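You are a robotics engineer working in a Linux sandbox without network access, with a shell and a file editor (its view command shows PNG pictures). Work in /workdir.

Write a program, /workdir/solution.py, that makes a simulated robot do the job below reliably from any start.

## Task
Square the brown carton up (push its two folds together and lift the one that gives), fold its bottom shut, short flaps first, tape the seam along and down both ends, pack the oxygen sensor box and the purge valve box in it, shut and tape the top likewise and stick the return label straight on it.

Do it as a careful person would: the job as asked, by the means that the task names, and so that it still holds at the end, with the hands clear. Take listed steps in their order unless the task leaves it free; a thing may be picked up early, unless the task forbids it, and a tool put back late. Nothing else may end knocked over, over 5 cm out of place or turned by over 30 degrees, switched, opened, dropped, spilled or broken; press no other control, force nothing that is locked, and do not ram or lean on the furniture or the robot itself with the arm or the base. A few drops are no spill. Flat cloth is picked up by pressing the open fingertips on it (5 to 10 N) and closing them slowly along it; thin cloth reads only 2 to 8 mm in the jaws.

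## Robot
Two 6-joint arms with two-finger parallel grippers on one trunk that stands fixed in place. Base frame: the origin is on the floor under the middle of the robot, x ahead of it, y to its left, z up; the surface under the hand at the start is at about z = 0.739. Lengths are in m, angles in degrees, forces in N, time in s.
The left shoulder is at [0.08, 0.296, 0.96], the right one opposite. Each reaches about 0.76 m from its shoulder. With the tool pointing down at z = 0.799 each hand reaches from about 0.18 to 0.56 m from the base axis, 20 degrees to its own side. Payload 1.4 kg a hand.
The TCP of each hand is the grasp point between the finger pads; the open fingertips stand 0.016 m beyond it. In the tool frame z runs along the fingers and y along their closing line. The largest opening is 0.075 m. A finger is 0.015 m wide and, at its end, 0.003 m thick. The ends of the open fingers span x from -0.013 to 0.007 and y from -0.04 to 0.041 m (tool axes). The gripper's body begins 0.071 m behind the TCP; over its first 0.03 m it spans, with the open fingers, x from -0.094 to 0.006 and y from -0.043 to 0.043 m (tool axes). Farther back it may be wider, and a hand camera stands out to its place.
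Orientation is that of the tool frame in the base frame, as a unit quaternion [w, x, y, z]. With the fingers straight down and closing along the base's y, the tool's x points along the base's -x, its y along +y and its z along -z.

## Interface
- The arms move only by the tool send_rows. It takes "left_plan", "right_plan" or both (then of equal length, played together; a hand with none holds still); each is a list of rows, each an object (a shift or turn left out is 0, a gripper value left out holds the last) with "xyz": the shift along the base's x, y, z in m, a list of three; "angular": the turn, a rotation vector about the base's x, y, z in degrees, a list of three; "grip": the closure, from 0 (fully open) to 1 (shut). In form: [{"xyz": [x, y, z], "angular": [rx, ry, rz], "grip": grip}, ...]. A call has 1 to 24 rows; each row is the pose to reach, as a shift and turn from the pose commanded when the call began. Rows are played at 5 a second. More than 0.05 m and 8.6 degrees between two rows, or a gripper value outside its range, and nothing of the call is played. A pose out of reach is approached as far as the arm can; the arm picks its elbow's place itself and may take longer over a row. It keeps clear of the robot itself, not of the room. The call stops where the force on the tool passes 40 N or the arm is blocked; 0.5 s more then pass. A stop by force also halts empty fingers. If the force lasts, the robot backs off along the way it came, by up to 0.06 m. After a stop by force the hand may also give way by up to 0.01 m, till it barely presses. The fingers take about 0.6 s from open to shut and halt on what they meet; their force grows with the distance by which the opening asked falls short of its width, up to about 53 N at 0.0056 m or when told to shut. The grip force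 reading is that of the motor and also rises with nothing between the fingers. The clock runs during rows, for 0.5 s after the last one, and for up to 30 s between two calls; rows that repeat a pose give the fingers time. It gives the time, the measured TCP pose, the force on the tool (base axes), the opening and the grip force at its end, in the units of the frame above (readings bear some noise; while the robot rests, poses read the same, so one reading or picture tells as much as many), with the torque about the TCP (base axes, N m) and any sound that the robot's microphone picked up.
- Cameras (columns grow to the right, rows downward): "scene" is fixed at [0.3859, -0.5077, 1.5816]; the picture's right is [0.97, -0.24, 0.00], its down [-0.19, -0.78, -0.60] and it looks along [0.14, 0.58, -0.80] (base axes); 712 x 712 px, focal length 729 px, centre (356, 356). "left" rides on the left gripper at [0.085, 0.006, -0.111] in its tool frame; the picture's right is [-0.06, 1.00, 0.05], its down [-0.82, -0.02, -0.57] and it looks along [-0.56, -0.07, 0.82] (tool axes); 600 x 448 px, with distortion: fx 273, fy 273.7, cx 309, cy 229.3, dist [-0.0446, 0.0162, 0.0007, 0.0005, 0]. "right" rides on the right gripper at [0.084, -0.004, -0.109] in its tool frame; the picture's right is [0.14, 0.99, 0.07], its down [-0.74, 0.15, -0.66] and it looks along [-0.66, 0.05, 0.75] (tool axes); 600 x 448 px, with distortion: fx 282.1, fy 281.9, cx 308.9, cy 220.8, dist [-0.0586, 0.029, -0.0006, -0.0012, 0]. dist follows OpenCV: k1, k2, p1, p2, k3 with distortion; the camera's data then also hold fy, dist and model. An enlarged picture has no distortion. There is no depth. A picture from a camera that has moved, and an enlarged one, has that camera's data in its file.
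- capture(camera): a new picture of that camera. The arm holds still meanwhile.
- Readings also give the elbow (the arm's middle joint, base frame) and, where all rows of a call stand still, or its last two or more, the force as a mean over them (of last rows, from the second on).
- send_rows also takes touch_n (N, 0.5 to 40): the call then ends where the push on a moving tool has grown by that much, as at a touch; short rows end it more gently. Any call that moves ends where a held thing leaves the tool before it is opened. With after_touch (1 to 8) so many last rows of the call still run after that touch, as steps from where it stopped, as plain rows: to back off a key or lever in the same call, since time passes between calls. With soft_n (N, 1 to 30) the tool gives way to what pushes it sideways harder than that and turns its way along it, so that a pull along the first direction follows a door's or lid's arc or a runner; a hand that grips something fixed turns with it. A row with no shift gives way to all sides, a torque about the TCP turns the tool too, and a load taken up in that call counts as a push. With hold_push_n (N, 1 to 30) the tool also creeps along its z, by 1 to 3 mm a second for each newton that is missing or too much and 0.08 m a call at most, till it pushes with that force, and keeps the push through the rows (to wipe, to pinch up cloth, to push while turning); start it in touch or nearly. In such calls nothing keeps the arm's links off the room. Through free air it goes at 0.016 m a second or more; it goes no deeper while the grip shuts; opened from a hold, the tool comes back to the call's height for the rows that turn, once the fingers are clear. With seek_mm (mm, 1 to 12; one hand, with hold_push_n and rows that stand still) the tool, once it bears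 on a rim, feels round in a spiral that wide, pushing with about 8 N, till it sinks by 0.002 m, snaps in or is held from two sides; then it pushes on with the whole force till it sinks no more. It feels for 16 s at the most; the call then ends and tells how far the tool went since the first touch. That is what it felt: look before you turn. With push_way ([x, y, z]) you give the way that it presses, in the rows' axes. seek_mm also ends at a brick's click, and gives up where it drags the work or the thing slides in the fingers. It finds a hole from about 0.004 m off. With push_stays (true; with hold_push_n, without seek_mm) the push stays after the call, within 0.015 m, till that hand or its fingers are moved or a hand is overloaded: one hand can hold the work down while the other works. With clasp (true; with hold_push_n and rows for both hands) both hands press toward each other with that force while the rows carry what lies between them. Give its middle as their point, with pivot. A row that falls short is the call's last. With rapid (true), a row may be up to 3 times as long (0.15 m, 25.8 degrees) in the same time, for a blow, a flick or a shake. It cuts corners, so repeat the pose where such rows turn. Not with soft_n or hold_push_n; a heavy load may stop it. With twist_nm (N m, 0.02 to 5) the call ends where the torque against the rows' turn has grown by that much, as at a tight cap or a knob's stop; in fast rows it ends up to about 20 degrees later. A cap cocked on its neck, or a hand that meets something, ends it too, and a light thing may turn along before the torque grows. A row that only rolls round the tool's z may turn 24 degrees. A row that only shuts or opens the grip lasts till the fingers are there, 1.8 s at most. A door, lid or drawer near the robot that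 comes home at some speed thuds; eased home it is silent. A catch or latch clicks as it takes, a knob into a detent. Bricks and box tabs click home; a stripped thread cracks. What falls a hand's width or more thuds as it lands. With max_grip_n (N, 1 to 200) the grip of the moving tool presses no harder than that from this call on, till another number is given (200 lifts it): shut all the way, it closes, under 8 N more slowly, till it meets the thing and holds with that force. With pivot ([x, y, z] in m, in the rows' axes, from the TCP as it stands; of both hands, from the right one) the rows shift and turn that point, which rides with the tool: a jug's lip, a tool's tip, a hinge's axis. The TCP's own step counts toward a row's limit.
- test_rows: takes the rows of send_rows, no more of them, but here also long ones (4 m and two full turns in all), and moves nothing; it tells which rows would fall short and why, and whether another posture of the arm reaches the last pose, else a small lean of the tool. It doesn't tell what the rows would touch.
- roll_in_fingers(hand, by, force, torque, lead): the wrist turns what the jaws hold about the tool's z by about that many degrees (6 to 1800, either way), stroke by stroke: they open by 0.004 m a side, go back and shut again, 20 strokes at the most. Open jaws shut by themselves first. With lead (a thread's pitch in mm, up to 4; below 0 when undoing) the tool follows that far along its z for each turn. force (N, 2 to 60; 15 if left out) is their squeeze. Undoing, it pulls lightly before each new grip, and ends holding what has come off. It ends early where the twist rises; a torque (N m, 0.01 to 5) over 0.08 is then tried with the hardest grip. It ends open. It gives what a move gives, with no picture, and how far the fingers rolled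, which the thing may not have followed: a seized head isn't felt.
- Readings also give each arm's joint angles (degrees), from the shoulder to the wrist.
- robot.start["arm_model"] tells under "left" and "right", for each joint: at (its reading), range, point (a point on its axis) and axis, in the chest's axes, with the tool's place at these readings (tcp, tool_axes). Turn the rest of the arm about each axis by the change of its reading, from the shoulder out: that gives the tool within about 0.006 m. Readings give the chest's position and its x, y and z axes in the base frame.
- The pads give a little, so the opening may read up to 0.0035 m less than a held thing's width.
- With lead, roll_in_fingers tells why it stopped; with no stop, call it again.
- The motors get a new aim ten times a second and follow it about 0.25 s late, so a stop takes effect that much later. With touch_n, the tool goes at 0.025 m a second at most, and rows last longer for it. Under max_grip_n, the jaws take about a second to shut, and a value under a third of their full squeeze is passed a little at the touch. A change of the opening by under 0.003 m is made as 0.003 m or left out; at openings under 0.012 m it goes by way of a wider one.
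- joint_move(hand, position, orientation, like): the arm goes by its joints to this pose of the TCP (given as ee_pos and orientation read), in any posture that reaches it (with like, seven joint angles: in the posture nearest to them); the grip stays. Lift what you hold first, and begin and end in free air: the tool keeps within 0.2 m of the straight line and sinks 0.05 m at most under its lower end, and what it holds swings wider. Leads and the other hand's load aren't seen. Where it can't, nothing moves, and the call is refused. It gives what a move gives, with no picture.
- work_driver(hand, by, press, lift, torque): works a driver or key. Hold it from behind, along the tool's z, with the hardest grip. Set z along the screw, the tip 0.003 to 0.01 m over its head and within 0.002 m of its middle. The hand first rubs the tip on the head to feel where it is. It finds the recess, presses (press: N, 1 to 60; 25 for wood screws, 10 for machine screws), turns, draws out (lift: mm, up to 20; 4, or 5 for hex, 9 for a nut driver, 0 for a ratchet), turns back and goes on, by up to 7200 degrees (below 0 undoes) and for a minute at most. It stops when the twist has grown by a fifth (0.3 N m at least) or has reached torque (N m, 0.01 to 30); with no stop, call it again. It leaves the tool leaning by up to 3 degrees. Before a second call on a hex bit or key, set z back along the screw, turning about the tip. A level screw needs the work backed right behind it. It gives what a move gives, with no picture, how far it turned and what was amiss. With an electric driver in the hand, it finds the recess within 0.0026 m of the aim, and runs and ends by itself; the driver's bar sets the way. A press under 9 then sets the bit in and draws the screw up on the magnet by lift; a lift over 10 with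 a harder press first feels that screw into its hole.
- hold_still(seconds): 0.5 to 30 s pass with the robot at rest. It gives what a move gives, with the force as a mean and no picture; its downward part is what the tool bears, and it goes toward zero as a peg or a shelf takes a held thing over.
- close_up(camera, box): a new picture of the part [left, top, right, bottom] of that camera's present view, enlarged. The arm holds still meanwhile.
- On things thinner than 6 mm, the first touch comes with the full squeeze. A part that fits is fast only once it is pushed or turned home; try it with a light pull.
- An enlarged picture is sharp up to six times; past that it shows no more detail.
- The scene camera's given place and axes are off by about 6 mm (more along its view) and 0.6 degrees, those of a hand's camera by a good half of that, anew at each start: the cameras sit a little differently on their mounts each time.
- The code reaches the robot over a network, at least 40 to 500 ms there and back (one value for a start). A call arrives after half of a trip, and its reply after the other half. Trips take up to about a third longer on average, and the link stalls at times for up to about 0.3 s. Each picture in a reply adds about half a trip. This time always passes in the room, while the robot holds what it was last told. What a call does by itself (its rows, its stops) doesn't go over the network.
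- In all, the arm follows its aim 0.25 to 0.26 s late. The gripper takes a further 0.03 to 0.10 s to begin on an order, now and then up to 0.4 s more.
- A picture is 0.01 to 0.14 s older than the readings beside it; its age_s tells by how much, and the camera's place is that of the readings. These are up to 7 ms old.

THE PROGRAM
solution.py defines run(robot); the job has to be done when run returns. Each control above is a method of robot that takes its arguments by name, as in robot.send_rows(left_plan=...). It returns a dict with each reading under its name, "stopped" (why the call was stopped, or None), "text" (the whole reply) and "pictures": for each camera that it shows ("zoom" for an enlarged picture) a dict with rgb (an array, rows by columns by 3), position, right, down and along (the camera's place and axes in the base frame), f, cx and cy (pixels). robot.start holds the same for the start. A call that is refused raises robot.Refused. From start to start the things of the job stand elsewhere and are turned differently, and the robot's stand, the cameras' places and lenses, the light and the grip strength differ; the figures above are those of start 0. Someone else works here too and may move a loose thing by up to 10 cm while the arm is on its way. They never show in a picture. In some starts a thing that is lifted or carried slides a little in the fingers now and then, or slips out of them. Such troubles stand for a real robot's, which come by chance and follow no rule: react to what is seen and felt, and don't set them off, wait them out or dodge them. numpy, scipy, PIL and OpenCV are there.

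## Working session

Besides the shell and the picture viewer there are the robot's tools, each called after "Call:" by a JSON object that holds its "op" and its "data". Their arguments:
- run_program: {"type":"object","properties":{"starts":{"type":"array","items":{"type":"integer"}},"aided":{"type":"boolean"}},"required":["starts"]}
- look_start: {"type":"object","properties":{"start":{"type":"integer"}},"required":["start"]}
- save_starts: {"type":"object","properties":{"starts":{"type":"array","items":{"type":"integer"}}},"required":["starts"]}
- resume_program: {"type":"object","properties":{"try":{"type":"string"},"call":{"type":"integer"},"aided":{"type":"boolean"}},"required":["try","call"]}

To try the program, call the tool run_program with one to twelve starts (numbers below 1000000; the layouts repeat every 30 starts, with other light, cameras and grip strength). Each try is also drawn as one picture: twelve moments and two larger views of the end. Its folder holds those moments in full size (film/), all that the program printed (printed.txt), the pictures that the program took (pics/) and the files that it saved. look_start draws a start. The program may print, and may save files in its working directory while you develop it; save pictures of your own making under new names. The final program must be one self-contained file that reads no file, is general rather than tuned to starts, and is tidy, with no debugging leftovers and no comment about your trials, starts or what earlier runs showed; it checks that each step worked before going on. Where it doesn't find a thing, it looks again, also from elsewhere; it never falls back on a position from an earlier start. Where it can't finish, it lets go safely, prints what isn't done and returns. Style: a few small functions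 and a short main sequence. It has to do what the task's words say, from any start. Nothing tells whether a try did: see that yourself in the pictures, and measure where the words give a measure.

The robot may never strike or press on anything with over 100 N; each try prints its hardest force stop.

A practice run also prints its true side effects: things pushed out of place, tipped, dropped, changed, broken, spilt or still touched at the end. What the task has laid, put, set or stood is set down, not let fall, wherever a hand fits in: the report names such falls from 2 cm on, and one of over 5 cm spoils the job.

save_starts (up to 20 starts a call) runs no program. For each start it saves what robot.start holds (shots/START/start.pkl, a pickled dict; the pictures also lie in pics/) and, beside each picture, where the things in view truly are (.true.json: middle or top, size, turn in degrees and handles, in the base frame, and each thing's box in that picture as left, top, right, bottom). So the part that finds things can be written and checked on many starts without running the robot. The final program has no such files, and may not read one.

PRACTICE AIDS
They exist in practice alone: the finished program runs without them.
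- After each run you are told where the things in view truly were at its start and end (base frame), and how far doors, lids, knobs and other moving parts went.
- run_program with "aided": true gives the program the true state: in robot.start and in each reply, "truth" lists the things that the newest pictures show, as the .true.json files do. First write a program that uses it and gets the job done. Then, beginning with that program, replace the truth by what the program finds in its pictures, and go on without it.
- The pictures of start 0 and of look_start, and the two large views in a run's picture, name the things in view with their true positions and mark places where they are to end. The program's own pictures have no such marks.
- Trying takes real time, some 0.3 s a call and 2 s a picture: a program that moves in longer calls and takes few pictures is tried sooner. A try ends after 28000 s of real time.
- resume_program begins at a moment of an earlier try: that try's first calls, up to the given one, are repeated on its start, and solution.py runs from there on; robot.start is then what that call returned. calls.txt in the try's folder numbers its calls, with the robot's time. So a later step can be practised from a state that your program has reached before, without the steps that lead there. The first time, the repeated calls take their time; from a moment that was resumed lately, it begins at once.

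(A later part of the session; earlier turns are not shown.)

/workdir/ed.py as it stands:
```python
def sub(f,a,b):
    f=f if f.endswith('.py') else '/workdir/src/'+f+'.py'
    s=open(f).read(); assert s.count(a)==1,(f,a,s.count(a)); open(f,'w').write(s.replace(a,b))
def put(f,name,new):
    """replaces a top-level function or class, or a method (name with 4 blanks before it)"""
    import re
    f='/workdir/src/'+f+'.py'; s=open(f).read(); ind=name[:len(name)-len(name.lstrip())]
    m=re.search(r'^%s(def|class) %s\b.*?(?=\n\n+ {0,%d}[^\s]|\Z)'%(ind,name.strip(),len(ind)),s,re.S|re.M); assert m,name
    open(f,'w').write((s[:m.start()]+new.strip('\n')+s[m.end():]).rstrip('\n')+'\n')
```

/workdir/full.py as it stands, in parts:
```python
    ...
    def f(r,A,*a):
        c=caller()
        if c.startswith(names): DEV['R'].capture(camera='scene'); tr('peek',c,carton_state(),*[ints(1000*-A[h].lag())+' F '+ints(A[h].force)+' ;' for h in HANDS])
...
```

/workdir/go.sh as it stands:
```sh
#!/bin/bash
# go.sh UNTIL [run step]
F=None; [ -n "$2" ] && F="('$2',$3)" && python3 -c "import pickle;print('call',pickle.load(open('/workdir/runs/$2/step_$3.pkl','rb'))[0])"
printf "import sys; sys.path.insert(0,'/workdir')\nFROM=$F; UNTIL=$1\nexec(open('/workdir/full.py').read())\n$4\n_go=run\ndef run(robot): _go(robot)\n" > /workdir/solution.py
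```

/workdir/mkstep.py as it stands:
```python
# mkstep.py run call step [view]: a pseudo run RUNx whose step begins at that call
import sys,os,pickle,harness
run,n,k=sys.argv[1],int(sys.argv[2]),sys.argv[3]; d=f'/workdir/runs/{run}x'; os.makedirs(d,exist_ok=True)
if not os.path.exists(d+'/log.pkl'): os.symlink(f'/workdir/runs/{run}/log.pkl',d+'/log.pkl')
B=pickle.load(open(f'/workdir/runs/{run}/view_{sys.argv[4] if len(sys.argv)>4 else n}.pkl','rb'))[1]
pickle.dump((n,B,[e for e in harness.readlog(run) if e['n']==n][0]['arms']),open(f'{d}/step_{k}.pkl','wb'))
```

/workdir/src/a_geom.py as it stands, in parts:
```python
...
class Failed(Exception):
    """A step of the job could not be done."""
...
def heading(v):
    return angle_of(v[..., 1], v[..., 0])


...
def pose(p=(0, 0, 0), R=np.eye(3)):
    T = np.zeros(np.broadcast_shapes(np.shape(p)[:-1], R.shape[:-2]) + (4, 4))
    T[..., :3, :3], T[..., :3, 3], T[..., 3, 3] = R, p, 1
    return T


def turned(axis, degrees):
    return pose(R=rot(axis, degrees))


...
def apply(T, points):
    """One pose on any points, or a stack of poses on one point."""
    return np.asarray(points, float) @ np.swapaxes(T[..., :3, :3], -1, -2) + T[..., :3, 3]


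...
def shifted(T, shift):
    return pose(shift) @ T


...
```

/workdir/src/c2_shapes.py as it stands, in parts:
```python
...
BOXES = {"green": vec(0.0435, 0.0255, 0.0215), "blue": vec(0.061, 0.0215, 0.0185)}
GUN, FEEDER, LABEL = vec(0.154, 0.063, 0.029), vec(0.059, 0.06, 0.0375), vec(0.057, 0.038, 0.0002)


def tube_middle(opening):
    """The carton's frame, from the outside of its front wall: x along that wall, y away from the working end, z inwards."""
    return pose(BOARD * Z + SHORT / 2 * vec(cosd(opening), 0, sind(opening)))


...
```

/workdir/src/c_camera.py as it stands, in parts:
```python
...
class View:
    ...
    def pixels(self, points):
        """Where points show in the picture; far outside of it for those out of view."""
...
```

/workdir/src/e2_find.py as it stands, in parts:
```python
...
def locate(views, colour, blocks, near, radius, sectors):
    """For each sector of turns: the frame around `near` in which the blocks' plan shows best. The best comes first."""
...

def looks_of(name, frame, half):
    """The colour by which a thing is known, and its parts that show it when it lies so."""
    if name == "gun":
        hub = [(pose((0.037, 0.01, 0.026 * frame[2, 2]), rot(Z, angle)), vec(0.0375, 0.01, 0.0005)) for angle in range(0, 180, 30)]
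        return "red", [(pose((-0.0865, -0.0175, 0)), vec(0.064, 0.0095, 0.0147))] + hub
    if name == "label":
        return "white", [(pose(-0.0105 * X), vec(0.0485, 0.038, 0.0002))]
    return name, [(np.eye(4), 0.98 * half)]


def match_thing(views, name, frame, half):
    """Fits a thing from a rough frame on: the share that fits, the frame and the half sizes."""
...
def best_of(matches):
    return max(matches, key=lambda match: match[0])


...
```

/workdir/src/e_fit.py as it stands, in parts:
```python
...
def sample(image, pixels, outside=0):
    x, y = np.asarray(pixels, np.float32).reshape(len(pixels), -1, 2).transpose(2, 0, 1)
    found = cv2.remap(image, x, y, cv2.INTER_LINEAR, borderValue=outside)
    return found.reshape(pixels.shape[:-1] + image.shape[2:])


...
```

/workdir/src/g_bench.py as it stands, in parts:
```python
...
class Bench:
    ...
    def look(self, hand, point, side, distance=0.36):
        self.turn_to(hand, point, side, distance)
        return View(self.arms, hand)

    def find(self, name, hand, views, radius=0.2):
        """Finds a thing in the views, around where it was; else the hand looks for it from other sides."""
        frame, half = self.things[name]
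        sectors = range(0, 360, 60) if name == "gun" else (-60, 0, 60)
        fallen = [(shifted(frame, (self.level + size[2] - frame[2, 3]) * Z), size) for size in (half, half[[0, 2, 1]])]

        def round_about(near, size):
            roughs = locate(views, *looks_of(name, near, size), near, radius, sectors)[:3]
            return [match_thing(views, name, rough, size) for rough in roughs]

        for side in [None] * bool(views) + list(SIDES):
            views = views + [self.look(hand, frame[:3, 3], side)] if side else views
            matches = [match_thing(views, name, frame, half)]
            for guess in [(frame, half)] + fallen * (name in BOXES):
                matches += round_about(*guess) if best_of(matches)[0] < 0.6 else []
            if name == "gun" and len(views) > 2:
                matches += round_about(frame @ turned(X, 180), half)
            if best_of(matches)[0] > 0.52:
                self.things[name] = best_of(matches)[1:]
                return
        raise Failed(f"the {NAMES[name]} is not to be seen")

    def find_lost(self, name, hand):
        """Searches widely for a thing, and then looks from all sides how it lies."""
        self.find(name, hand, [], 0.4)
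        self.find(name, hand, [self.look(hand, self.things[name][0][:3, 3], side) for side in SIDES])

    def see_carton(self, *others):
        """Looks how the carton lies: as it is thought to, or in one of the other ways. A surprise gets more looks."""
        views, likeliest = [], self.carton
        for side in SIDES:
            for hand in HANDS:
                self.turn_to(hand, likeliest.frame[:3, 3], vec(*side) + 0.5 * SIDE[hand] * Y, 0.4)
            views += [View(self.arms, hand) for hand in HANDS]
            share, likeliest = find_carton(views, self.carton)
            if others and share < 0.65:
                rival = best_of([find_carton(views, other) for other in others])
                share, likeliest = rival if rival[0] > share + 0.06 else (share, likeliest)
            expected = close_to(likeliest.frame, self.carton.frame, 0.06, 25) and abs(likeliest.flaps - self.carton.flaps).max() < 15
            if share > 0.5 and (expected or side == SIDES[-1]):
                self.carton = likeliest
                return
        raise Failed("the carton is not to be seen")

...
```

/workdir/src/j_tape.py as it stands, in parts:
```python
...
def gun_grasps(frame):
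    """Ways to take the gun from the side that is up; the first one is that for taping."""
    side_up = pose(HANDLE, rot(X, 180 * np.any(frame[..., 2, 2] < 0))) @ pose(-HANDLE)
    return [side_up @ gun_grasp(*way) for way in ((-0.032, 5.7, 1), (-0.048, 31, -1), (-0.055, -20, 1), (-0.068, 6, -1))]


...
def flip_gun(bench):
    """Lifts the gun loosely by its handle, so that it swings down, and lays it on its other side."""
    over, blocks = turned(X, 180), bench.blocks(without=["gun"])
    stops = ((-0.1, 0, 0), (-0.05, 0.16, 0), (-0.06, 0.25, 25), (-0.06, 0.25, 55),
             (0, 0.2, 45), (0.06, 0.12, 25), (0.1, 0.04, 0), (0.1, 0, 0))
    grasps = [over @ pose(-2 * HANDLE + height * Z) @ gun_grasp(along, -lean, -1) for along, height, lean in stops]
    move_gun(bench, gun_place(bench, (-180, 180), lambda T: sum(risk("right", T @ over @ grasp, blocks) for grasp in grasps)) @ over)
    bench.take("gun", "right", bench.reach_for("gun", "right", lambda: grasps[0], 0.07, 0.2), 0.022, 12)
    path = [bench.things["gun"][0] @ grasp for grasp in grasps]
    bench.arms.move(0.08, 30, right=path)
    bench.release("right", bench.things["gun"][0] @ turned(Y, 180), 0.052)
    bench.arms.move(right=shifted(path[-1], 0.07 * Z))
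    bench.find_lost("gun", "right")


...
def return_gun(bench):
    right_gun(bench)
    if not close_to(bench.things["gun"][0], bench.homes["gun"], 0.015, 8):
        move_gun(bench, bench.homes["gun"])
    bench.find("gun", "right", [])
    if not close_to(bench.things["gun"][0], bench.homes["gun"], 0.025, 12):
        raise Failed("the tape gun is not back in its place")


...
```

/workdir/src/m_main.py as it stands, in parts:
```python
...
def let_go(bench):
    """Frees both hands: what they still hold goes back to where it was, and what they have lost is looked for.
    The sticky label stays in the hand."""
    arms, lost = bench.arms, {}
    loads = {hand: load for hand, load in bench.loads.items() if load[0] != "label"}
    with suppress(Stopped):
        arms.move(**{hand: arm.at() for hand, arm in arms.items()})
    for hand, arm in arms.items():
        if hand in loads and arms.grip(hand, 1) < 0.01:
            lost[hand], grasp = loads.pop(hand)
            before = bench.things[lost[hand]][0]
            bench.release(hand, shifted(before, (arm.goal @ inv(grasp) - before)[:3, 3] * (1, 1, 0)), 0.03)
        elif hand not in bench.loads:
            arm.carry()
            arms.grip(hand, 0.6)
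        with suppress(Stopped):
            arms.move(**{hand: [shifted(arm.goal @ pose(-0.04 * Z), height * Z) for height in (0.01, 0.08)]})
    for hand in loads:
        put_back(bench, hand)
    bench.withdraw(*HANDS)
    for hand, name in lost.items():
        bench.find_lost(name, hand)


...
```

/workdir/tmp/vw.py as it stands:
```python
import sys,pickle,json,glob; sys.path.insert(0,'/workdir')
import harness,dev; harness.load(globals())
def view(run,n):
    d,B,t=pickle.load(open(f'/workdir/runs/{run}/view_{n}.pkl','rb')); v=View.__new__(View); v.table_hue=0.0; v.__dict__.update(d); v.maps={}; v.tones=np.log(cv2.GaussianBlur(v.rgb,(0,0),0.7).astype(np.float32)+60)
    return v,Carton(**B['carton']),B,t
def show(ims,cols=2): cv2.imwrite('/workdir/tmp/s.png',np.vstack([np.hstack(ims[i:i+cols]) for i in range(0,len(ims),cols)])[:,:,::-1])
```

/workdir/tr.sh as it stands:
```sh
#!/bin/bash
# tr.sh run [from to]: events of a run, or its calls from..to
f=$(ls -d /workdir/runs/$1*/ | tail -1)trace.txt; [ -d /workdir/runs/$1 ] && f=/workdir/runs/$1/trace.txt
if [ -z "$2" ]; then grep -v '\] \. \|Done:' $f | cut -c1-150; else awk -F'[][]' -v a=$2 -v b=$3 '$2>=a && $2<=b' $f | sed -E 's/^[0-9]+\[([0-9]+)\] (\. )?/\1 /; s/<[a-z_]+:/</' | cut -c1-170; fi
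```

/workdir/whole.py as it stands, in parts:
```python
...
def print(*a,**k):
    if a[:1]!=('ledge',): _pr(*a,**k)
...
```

View /workdir/tmp/s.png

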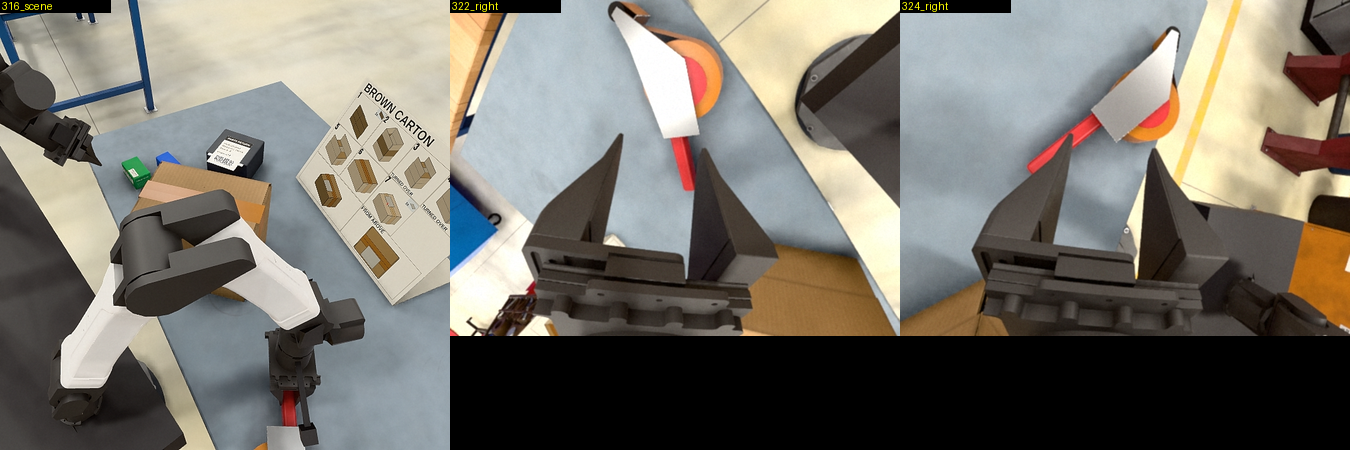

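```bash
cd /workdir && ls runs/134_start18/view_* | tr '\n' ' '; python3 - <<'E'
exec(open('/workdir/tmp/vw.py').read())
ims=[]
for n in (278,280):
    v,c,B,t=view('134_start18',n); g=B['things']['gun'][0]
    P=vec(*np.mgrid[-0.17:0.17:0.0005,-0.08:0.08:0.0005],-0.024).transpose(1,0,2)
    im=sample(v.rgb,v.pixels(apply(g,P))).copy(); im[:,20::40]=im[:,20::40]//2; im[::40]=im[::40]//2; im[160]=0; im[:,340]=0; ims.append(im)
show(ims,2); print(g.round(3))
E
```

```text
runs/134_start18/view_256.pkl runs/134_start18/view_267.pkl runs/134_start18/view_278.pkl runs/134_start18/view_280.pkl runs/134_start18/view_282.pkl [[-0.594  0.804 -0.     0.318]
 [-0.804 -0.594  0.    -0.556]
 [ 0.     0.     1.     0.764]
 [ 0.     0.     0.     1.   ]]
```

View /workdir/tmp/s.png

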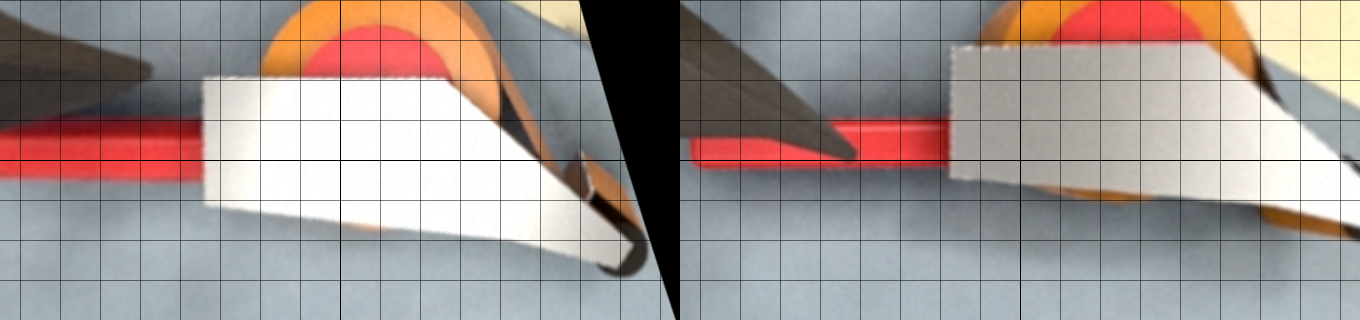

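```bash
cd /workdir && python3 - <<'E'
exec(open('/workdir/tmp/vw.py').read())
ims=[]
for n in (278,280):
    v,c,B,t=view('134_start18',n); g=B['things']['gun'][0]@pose(HANDLE,rot(X,180))@pose(-HANDLE)
    P=vec(*np.mgrid[-0.17:0.17:0.0005,-0.08:0.08:0.0005],-0.024).transpose(1,0,2)
    im=sample(v.rgb,v.pixels(apply(g,P))).copy(); im[:,20::40]=im[:,20::40]//2; im[::40]=im[::40]//2; im[160]=0; im[:,340]=0; ims.append(im)
show(ims,2)
E
```

```text
(no output)
```

View /workdir/tmp/s.png

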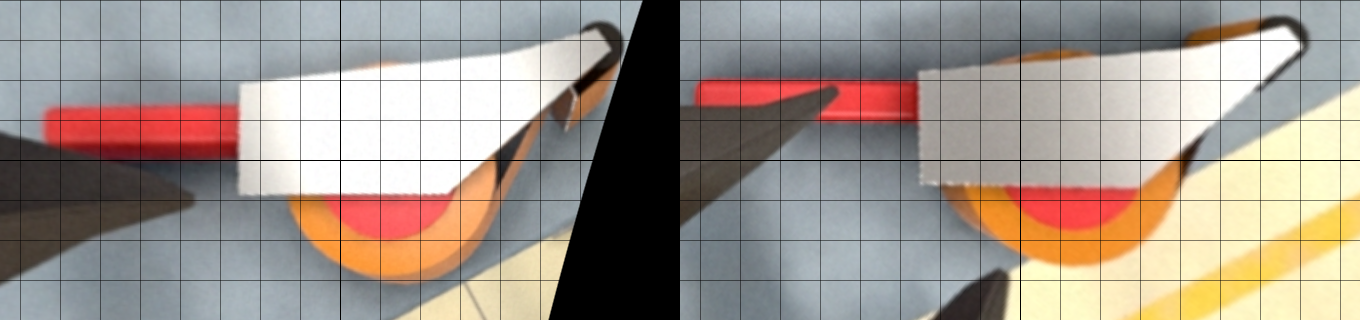

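```bash
cd /workdir && python3 - <<'E'
from ed import *
put('e2_find','looks_of','''
def looks_of(name, frame, half):
    """The colour by which a thing is known, and its parts that show it when it lies so."""
    looks = {"gun": ("red", GUN_FACE if frame[2, 2] > 0 else GUN_BACK), "label": ("white", LABEL_WHITE)}
    return looks.get(name, (name, [(np.eye(4), 0.98 * half)]))
''')
sub('c2_shapes',"vec(0.057, 0.038, 0.0002)\n","""vec(0.057, 0.038, 0.0002)
GUN_FACE = [(pose((-0.0865, -0.0175, 0)), vec(0.064, 0.0095, 0.0147))] \\
    + [(pose((0.037, 0.01, 0.026), rot(Z, angle)), vec(0.0375, 0.01, 0.0005)) for angle in range(0, 180, 30)]
GUN_BACK = [(pose((-0.095, -0.0175, 0)), vec(0.055, 0.0095, 0.0147)),
            (pose((0.037, 0.031, -0.023)), vec(0.026, 0.01, 0.0005))]
LABEL_WHITE = [(pose(-0.0105 * X), vec(0.0485, 0.038, 0.0002))]
""")
s=open('src/g_bench.py').read(); a=s.index("    def find_lost"); b=s.index("    def see_carton"); open('src/g_bench.py','w').write(s[:a]+s[b:])
sub('m_main',"bench.find_lost(name, hand)","bench.find(name, hand, [], 0.45)")
sub('j_tape','bench.find_lost("gun", "right")','bench.find("gun", "right", [])')
sub('j_tape',"""    side_up = pose(HANDLE, rot(X, 180 * np.any(frame[..., 2, 2] < 0))) @ pose(-HANDLE)
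""","""    side_up = np.eye(4) if np.all(frame[..., 2, 2] > 0) else pose(2 * HANDLE - 0.025 * X, rot(X, 180))
""")
E
cat > tmp/t13.py <<'E'
exec(open('/workdir/tmp/vw.py').read())
vs=[view('134_start18',n) for n in (278,280,282)]; f=vs[0][2]['things']['gun'][0]; vs=[v[0] for v in vs]
for V in [vs]+[[v] for v in vs]:
    s=[best_of([match_thing(V,'gun',r,GUN) for r in [near]+locate(V,*looks_of('gun',near,GUN),near,0.45,range(0,360,60))[:3]]) for near in (f,f@turned(X,180))]
    print([(round(float(m[0]),2),m[1][:2,3].round(3),round(heading(m[1][:3,0]))) for m in s])
E
python3 tmp/t13.py; python3 mkstep.py 134_start18 282 6; ./go.sh 6 134_start18x 6 "def prepare(B):\n    B.find('gun','right',[],0.45); tr(B.things['gun'][0].round(2).tolist()); park_gun(B); tr(B.things['gun'][0].round(2).tolist())"
```

```text
[(0.19, array([ 0.326, -0.567]), -123), (0.42, array([ 0.303, -0.527]), -124)]
[(0.3, array([ 0.324, -0.556]), -125), (0.61, array([ 0.303, -0.524]), -126)]
[(0.46, array([ 0.409, -0.396]), 52), (0.76, array([ 0.301, -0.534]), -128)]
[(0.28, array([ 0.32 , -0.564]), -126), (0.46, array([ 0.311, -0.526]), -123)]
call 282
```

Call:
{"op": "resume_program", "data": {"try": "134_start18", "call": 282, "aided": true}}

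```text
start 18: the program ran to its end; ended at 698 s after 6 calls; force stops 0; side effects: none; picture: runs/135_start18/film.png
truly, at the start (base frame, m): brown carton middle [0.405, -0.146, 0.739], turned -97.0 degrees; oxygen sensor box middle [0.511, 0.16, 0.754], turned -89.0 degrees; brown carton inside top [0.361, -0.141, 0.826], turned -97.0 degrees; purge valve box middle [0.424, 0.205, 0.757], turned -94.0 degrees; return label middle [0.633, 0.066, 0.812], turned -65.0 degrees; brown carton front bottom flap middle [0.312, -0.135, 0.739], turned to 0.0 degrees (shut 90.0, open 0.0); brown carton left bottom flap middle [0.32, -0.1, 0.746], turned to 0.0 degrees (shut 90.0, open 0.0); brown carton back bottom flap middle [0.292, -0.303, 0.749], turned to 0.0 degrees (shut 90.0, open 0.0); brown carton left wall middle [0.409, -0.111, 0.746], turned to 2.0 degrees (shut 90.0, open 0.0); brown carton back wall middle [0.385, -0.315, 0.749], turned to 178.0 degrees (shut 90.0, open 0.0); brown carton right bottom flap middle [0.291, -0.339, 0.742], turned to -0.0 degrees (shut 90.0, open 0.0); brown carton right wall middle [0.38, -0.35, 0.742], turned to 2.0 degrees (shut 90.0, open 0.0); brown carton front top flap middle [0.498, -0.157, 0.739], turned to 0.0 degrees (shut 90.0, open 0.0); brown carton left top flap middle [0.499, -0.122, 0.746], turned to 0.0 degrees (shut 90.0, open 0.0); brown carton back top flap middle [0.478, -0.326, 0.749], turned to 0.0 degrees (shut 90.0, open 0.0); brown carton right top flap middle [0.47, -0.36, 0.742], turned to -0.0 degrees (shut 90.0, open 0.0)
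truly, at the end (base frame, m): brown carton middle [0.348, -0.17, 0.874], turned -54.0 degrees; oxygen sensor box middle [0.511, 0.16, 0.754], turned -89.0 degrees; brown carton inside top [0.418, -0.119, 0.918], turned -54.0 degrees; purge valve box middle [0.424, 0.205, 0.757], turned -94.0 degrees; return label middle [0.633, 0.066, 0.812], turned -65.0 degrees; brown carton left bottom flap middle [0.372, -0.055, 0.915], turned to 96.4 degrees (shut 90.0, open 0.0); brown carton left wall middle [0.347, -0.02, 0.874], turned to 90.0 degrees (shut 90.0, open 0.0); brown carton front bottom flap middle [0.383, -0.145, 0.924], turned to 90.6 degrees (shut 90.0, open 0.0); red tape gun middle [0.287, -0.541, 0.765], turned -130.0 degrees; brown carton back bottom flap middle [0.453, -0.093, 0.924], turned to 90.6 degrees (shut 90.0, open 0.0); brown carton left top flap middle [0.347, -0.02, 0.784], turned to 0.0 degrees (shut 90.0, open 0.0); brown carton back wall middle [0.488, -0.068, 0.874], turned to 90.0 degrees (shut 90.0, open 0.0); brown carton right bottom flap middle [0.464, -0.183, 0.916], turned to 96.0 degrees (shut 90.0, open 0.0); brown carton front top flap middle [0.348, -0.17, 0.78], turned to 0.2 degrees (shut 90.0, open 0.0); brown carton back top flap middle [0.487, -0.069, 0.78], turned to 2.0 degrees (shut 90.0, open 0.0); brown carton right wall middle [0.49, -0.218, 0.874], turned to 90.0 degrees (shut 90.0, open 0.0)
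truly, parts that move: brown carton front bottom flap turns from 90 (shut) to 0 (open) degrees: 0 at the start, 0 to 90.6 on the way, 90.6 at the end; brown carton left bottom flap turns from 90 (shut) to 0 (open) degrees: 0 at the start, 0 to 96.4 on the way, 96.4 at the end; brown carton back bottom flap turns from 90 (shut) to 0 (open) degrees: 0 at the start, 0 to 90.6 on the way, 90.6 at the end; brown carton left wall turns from 90 (shut) to 0 (open) degrees: 2 at the start, 2 to 90 on the way, 90 at the end; brown carton back wall turns from 90 (shut) to 0 (open) degrees: 178 at the start, 90 to 178 on the way, 90 at the end; brown carton right bottom flap turns from 90 (shut) to 0 (open) degrees: -0 at the start, -0 to 96 on the way, 96 at the end; brown carton right wall turns from 90 (shut) to 0 (open) degrees: 2 at the start, 2 to 90 on the way, 90 at the end; brown carton front top flap turns from 90 (shut) to 0 (open) degrees: 0 at the start, 0 to 0.2 on the way, 0.2 at the end
round(2).tolist()); park_gun(B); tr(B.things['gun'][0].round(2).tolist())
    ~~~~~~^^^^^^^^^^^^^^^^^^^^^^^
  File "<string>", line 37, in g
  File "/workdir/src/g_bench.py", line 192, in find
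    raise Failed(f"the {NAMES[name]} is not to be seen")
<run_path>.Failed: the tape gun is not to be seen

calls 288 18 s real
```

```bash
cd /workdir && ./tr.sh 135_start18 | cut -c1-130
```

```text
0[288] ! Traceback (most recent call last):
  File "<string>", line 78, in run
  File "solution.py", line 5, in prepare
    B.find('gun','right',[],0.45); tr(B.things['gun'][0].round(2).tolist()); park_gun(B); tr(B.things['gun'][0].round(2).tolist())
    ~~~~~~^^^^^^^^^^^^^^^^^^^^^^^
  File "<string>", line 37, in g
  File "/workdir/src/g_bench.py", line 192, in find
    raise Failed(f"the {NAMES[name]} is not to be seen")
<run_path>.Failed: the tape gun is not to be seen
```

```bash
cd /workdir && python3 - <<'E'
from ed import *
put('g_bench','    find','''
    def find(self, name, hand, views, radius=0.2):
        """Finds a thing in the views, around where it was; else the hand looks for it from other sides."""
        frame, half = self.things[name]
        sectors = range(0, 360, 60) if name == "gun" else (-60, 0, 60)
        fallen = [(shifted(frame, (self.level + size[2] - frame[2, 3]) * Z), size) for size in (half, half[[0, 2, 1]])]
        for side in [None] * bool(views) + list(SIDES):
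            views = [self.look(hand, frame[:3, 3], side)] if side else views
            matches = [match_thing(views, name, frame, half)]
            flipped = [(frame @ turned(X, 180), half)] if side and name == "gun" else []
            for near, size in [(frame, half)] + flipped + fallen * (name in BOXES):
                if best_of(matches)[0] < 0.6:
                    roughs = locate(views, *looks_of(name, near, size), near, radius, sectors)[:3]
                    matches += [match_thing(views, name, rough, size) for rough in roughs]
            if best_of(matches)[0] > 0.52:
                self.things[name] = best_of(matches)[1:]
                return
        raise Failed(f"the {NAMES[name]} is not to be seen")
''')
E
```

```text
(no output)
```

Call:
{"op": "resume_program", "data": {"try": "134_start18", "call": 282, "aided": true}}

```text
start 18: the program ran to its end; ended at 748 s after 27 calls; force stops 0; side effects: none; picture: runs/136_start18/film.png
truly, at the start (base frame, m): brown carton middle [0.405, -0.146, 0.739], turned -97.0 degrees; oxygen sensor box middle [0.511, 0.16, 0.754], turned -89.0 degrees; brown carton inside top [0.361, -0.141, 0.826], turned -97.0 degrees; purge valve box middle [0.424, 0.205, 0.757], turned -94.0 degrees; return label middle [0.633, 0.066, 0.812], turned -65.0 degrees; brown carton front bottom flap middle [0.312, -0.135, 0.739], turned to 0.0 degrees (shut 90.0, open 0.0); brown carton left bottom flap middle [0.32, -0.1, 0.746], turned to 0.0 degrees (shut 90.0, open 0.0); brown carton back bottom flap middle [0.292, -0.303, 0.749], turned to 0.0 degrees (shut 90.0, open 0.0); brown carton left wall middle [0.409, -0.111, 0.746], turned to 2.0 degrees (shut 90.0, open 0.0); brown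 carton back wall middle [0.385, -0.315, 0.749], turned to 178.0 degrees (shut 90.0, open 0.0); brown carton right bottom flap middle [0.291, -0.339, 0.742], turned to -0.0 degrees (shut 90.0, open 0.0); brown carton right wall middle [0.38, -0.35, 0.742], turned to 2.0 degrees (shut 90.0, open 0.0); brown carton front top flap middle [0.498, -0.157, 0.739], turned to 0.0 degrees (shut 90.0, open 0.0); brown carton left top flap middle [0.499, -0.122, 0.746], turned to 0.0 degrees (shut 90.0, open 0.0); brown carton back top flap middle [0.478, -0.326, 0.749], turned to 0.0 degrees (shut 90.0, open 0.0); brown carton right top flap middle [0.47, -0.36, 0.742], turned to -0.0 degrees (shut 90.0, open 0.0)
truly, at the end (base frame, m): brown carton middle [0.348, -0.17, 0.874], turned -54.0 degrees; brown carton inside top [0.418, -0.119, 0.918], turned -54.0 degrees; return label middle [0.633, 0.066, 0.812], turned -65.0 degrees; brown carton front bottom flap middle [0.383, -0.145, 0.924], turned to 90.6 degrees (shut 90.0, open 0.0); brown carton right bottom flap middle [0.464, -0.183, 0.916], turned to 96.0 degrees (shut 90.0, open 0.0); red tape gun middle [0.288, -0.518, 0.766], turned -128.0 degrees; brown carton right wall middle [0.49, -0.218, 0.874], turned to 90.0 degrees (shut 90.0, open 0.0); brown carton front top flap middle [0.348, -0.17, 0.78], turned to 0.2 degrees (shut 90.0, open 0.0); brown carton back bottom flap middle [0.453, -0.093, 0.924], turned to 90.6 degrees (shut 90.0, open 0.0); brown carton right top flap middle [0.49, -0.218, 0.784], turned to -0.0 degrees (shut 90.0, open 0.0); brown carton left bottom flap middle [0.372, -0.055, 0.915], turned to 96.4 degrees (shut 90.0, open 0.0); brown carton left wall middle [0.347, -0.02, 0.874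], turned to 90.0 degrees (shut 90.0, open 0.0); brown carton back wall middle [0.488, -0.068, 0.874], turned to 90.0 degrees (shut 90.0, open 0.0)
truly, parts that move: brown carton front bottom flap turns from 90 (shut) to 0 (open) degrees: 0 at the start, 0 to 90.6 on the way, 90.6 at the end; brown carton left bottom flap turns from 90 (shut) to 0 (open) degrees: 0 at the start, 0 to 96.4 on the way, 96.4 at the end; brown carton back bottom flap turns from 90 (shut) to 0 (open) degrees: 0 at the start, 0 to 90.6 on the way, 90.6 at the end; brown carton left wall turns from 90 (shut) to 0 (open) degrees: 2 at the start, 2 to 90 on the way, 90 at the end; brown carton back wall turns from 90 (shut) to 0 (open) degrees: 178 at the start, 90 to 178 on the way, 90 at the end; brown carton right bottom flap turns from 90 (shut) to 0 (open) degrees: -0 at the start, -0 to 96 on the way, 96 at the end; brown carton right wall turns from 90 (shut) to 0 (open) degrees: 2 at the start, 2 to 90 on the way, 90 at the end; brown carton front top flap turns from 90 (shut) to 0 (open) degrees: 0 at the start, 0 to 0.2 on the way, 0.2 at the end
calls 309 73 s real
```

```bash
cd /workdir && ./tr.sh 136_start18 | cut -c1-130
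```

```text
0[284] found gun 0.61 gun off 7 -4 1, 0 tilt 175
0[284] [[-0.59, -0.8, -0.0, 0.31], [-0.8, 0.59, -0.0, -0.53], [0.0, 0.0, -1.0, 0.76], [0.0, 0.0, 0.0, 1.0]]
0[286] found gun 0.62 gun off 6 1 6, -1 tilt 176
0[298] found gun 0.81 gun off 0 -1 0, 0 tilt 176
0[307] found gun 0.81 gun off 1 1 2, 1 tilt 0
0[307] [[-0.6, 0.8, -0.0, 0.31], [-0.8, -0.6, 0.0, -0.51], [0.0, 0.0, 1.0, 0.76], [0.0, 0.0, 0.0, 1.0]]
```

```bash
cd /workdir && rm -r runs/134_start18x; for s in 1 13 15 16 18 19; do echo "== $s"; ./tr.sh 130_start$s | grep -v "STEP\|cost choose\|seen 0.[789]\|found [a-z]* 0.[789]\|cost plan_crease\|cost hold_b\|cost plan_box\|calibr" | cut -c1-110; done; ./tr.sh 130_start16 | grep "^8" | head -12 | cut -c1-110
```

```text
== 1
1[49] found gun 0.67 gun off 6 -2 -4, -0 tilt 0
6[310] cost plan_pinch [-21.43   0.17  -0.  ] 0.87
9[409] seen 0.69 off -1 0 0, 0 0 0 op 92 fl -26 28 -26 29 / 91 fl -28 29 -26 28
9[409] cost Fold left 8/9 spare 31 fing-things 1 0.73
9[438] seen 0.68 off 0 0 0, 0 0 -1 op 92 fl -26 95 -26 95 / 91 fl -28 96 -26 88
10[452] seen 0.69 off -2 1 0, 0 0 -1 op 92 fl -26 94 16 95 / 91 fl -28 88 20 84
10[472] seen 0.63 off 0 0 0, 0 0 0 op 92 fl 16 94 16 95 / 91 fl 15 92 20 88
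== 13
== 15
0[24] found gun 0.69 gun off -2 -3 -3, -0 tilt 0
0[33] ! [33] STOPPED stopped in row 3 (left hand): the held thing left the tool; the commanded pose is now the
0[33] ! Trouble: stopped in row 3 (left hand): the held thing left the tool
0[39] ! clamp r 1mm 12deg
0[42] ! clamp r 1mm 14deg
3[135] seen 0.65 off 2 -1 -1, 0 0 0 op 82 fl 0 1 -1 0 / 83 fl -1 4 0 0
4[172] seen 0.66 off 2 -1 -1, 0 0 0 op 89 fl 0 28 -1 30 / 89 fl -1 28 0 32
4[200] seen 0.66 off -2 -3 -1, 0 0 0 op 89 fl 0 94 -1 99 / 89 fl -4 92 0 88
5[214] seen 0.67 off 0 -3 -1, 0 0 1 op 90 fl 0 94 19 99 / 90 fl -4 92 20 88
5[233] seen 0.67 off 1 -2 -1, 0 0 0 op 90 fl 21 94 19 99 / 91 fl 20 92 20 95
6[326] seen 0.69 off -1 -1 0, 0 0 0 op 90 fl 1 0 0 0 / 90 fl 0 0 0 0
6[359] seen 0.69 off -1 0 0, 0 0 0 op 90 fl 1 0 0 0 / 90 fl 0 0 0 0
9[443] cost Fold left 8/9 spare 60 fing-things -0 1.21
9[470] seen 0.63 off -2 1 0, 0 0 1 op 90 fl -26 95 -27 97 / 91 fl -32 92 -28 92
10[484] seen 0.59 off -3 -1 0, 0 0 0 op 90 fl -26 95 16 97 / 91 fl -32 92 16 88
10[504] seen 0.59 off 1 0 0, 0 0 1 op 90 fl 17 95 16 97 / 90 fl 16 92 16 92
10[571] seen 0.68 off -5 0 0, 0 0 0 op 90 fl 91 98 91 98 / 90 fl 90 90 90 90
== 16
7[332] ! [332] STOPPED stopped in row 3 (left hand): the held thing left the tool; the commanded pose is now t
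7[332] ! Trouble: stopped in row 3 (left hand): the held thing left the tool
7[336] ! clamp l 1mm 11deg
7[338] ! clamp r 0mm 9deg
7[339] cost way<withdraw left 0/14  spare 3  0.92
8[371] found blue 0.64 blue off -1 0 0, -0 tilt 0
8[375] found blue 0.66 blue off -2 0 -1, -1 tilt 0
8[379] found blue 0.67 blue off -2 0 0, -1 tilt 0
8[384] ! Trouble: the oxygen sensor box is out of reach
8[386] ! clamp l 1mm 13deg
8[388] ! clamp r 0mm 9deg
8[398] found blue 0.55 blue off 0 1 1, -0 tilt 0
10[481] seen 0.69 off 1 0 1, 0 0 0 op 91 fl -26 95 15 94 / 90 fl -28 96 16 92
== 18
1[26] found gun 0.69 gun off 9 1 -3, 0 tilt 0
9[381] cost Fold left 8/9 spare 50 fing-things 2 0.62
10[422] seen 0.67 off 1 0 0, 0 0 0 op 90 fl -25 95 16 96 / 90 fl -24 96 16 96
11[515] cost plan_label_grasp [-13.46  49.23   0.5 ] 0.78
== 19
10[436] seen 0.63 off -1 0 1, 0 0 0 op 92 fl -25 95 16 94 / 91 fl -28 92 20 92
8[365] STEP packing the oxygen sensor box
8[371] found blue 0.64 blue off -1 0 0, -0 tilt 0
8[375] found blue 0.66 blue off -2 0 -1, -1 tilt 0
8[379] found blue 0.67 blue off -2 0 0, -1 tilt 0
8[384] found blue 0.73 blue off -1 1 1, -0 tilt 0
8[384] ! Trouble: the oxygen sensor box is out of reach
8[386] ! clamp l 1mm 13deg
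8[388] ! clamp r 0mm 9deg
8[395] seen 0.77 off 2 0 0, 0 0 0 op 91 fl -26 0 -27 0 / 90 fl -26 0 -26 0
8[398] found blue 0.55 blue off 0 1 1, -0 tilt 0
8[410] found blue 0.89 blue off 1 -1 -3, -0 tilt 1
```

```bash
cd /workdir && cat src/k_pack.py
```

```text
# -------------------------------------------------------------------- packing

def box_balls(half, grasp):
    r = half[2] / 2
    middles = [(x, y * (half[1] - r), z * r) for x in np.linspace(r - half[0], half[0] - r, 5) for y in (-1, 1) for z in (-1, 1)]
    return np.c_[apply(inv(grasp), middles), np.full(len(middles), r)]


def box_grasp(half, offset, tilt):
    return fingertip(vec(offset * (half[0] - 0.02), 0, half[2] - 0.019), rot(Y, tilt) @ aim(-Z, X))


def plan_box_grasp(bench, name, place):
    """A grasp of a box that suits both where it is and where it is to go: the hand's poses on it, here and there,
    and how awkward they are."""
    frame, half = bench.things[name]
    blocks = bench.blocks(without=[name])

    def poses(x):
        offset, tilt, lean, first, second = x.T
        grasp = box_grasp(half, offset, tilt)
        return turned(Z, 180 * (first > 0)) @ turned(X, lean) @ grasp, turned(Z, 180 * (second > 0)) @ grasp

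    def cost(x):
        return (x[:, 2] / 12) ** 2 + 0.3 * x[:, 0] ** 2 + sum(
            risk("left", shifted(T @ grasp, up * Z), blocks, None, 2 * half[1] + spare, (), 0) ** 2
            for T, grasp, spare in zip((frame, place), poses(x), (0.02, 0.008)) for up in (0, 0.03))

    x = search(cost, (-1, -35, -18, -1, -1), (1, 35, 18, 1, 1), 200)
    return *poses(x), cost(x[None])[0]


def plan_rise(bench, hand, T, height, width, held=()):
    """Poses that lift the hand out of a narrow place, leaning as the arm's reach asks."""
    blocks, shares = bench.blocks(), np.linspace(0, 1, 7)

    def poses(x):
        return [fingertip(apply(T, FINGER_END) + vec(s * x[..., 0], s * x[..., 1], 0.025 + s * (height - 0.025)),
                          from_turn(s * x[..., 2:]) @ T[:3, :3]) for s in shares]

    def cost(x):
        return sum(risk(hand, stop, blocks, None, width, held, 0) for stop in poses(x)[1:]) + 0.3 * np.sum((x / bound) ** 2, 1)

    bound = vec(0.08, 0.08, 45, 45, 45)
    x = search(cost, -bound, bound, 120, 6)
    return poses(x)


def move_box(bench, name, place, height):
    """Takes a box and sets it down at a place, coming from that height over it."""
    arms, half, plans = bench.arms, bench.things[name][1], []

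    def plan():
        plans.append(plan_box_grasp(bench, name, place))
        return plans[-1][0]

    bench.take(name, "left", bench.reach_for(name, "left", plan, 0.05, 0), 2 * half[1], 20)
    grasp, width = plans[-1][1], 2 * half[1] + 0.008
    arms["left"].carry(1.2, inv(grasp)[:3, 3], balls=box_balls(half, grasp))
    arms.move(0.08, left=shifted(arms["left"].goal, 0.04 * Z))
    rise = plan_rise(bench, "left", place @ grasp, height, width, arms["left"].held)
    bench.go("left", rise[-1])
    arms.move(0.09, 25, left=rise[-2::-1])
    arms.move(0.04, left=place @ grasp)
    bench.release("left", place, width)
    arms.move(0.12, left=rise)


def set_aside(bench, name):
    """Moves a box to a free place, from which the hand can take it as it must for packing."""
    blocks, grasp = bench.blocks(without=[name]), box_grasp(bench.things[name][1], 0.8, -13)

    def awkward(T):
        return ((length(T[..., :2, 3] - arm_foot("left")[:2]) - 0.38) / 0.12) ** 4 \
            + np.minimum(*(risk("left", T @ pose(0.03 * Z, rot(Z, turn)) @ grasp, blocks, None, 0.07) for turn in (0, 180)))

    move_box(bench, name, free_place(bench, name, 0.065, (0.25, 0.05, -90), (0.56, 0.5, 90), awkward), 0.05)


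def clear_boxes(bench):
    """Sets boxes aside that lie where the carton needs room."""
    for name in sorted(BOXES, key=lambda name: -bench.things[name][0][1, 3]):
        if crowding(bench, name, bench.things[name][0], 0.04, False) > 0.7:
            set_aside(bench, name)


def pack(bench, name):
    """Stacks the boxes crosswise in the middle, where the short flaps can swing past them.
    The long flaps are spread first, to make room for the hand."""
    if bench.carton.flaps[BACK] > -18:
        crease(bench, -52, bench.spots.packing, left=BACK, right=FRONT)
    if bench.carton.flaps[BACK] > -18:
        raise Failed("the long flaps do not stay spread")
    half, upper = bench.things[name][1], name == "blue"
    height = half[2] + 2 * bench.things["green"][1][2] * upper
    place = bench.carton.face() @ pose((0, 0.01 if upper else 0.02, 0.003 - DEEP + height), rot(Z, 90))
    bench.withdraw("right")
    if plan_box_grasp(bench, name, place)[2] > 1.5:
        set_aside(bench, name)
    for _ in range(2):
        move_box(bench, name, place, bench.level + DEEP + FLAP + 0.035 + half[2] - place[2, 3])
        bench.find(name, "left", [bench.look("left", place[:3, 3], Z, 0.33)])
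        if close_to(bench.things[name][0], place, 0.012, 8):
            return
    raise Failed(f"the {NAMES[name]} does not lie right in the carton")
```

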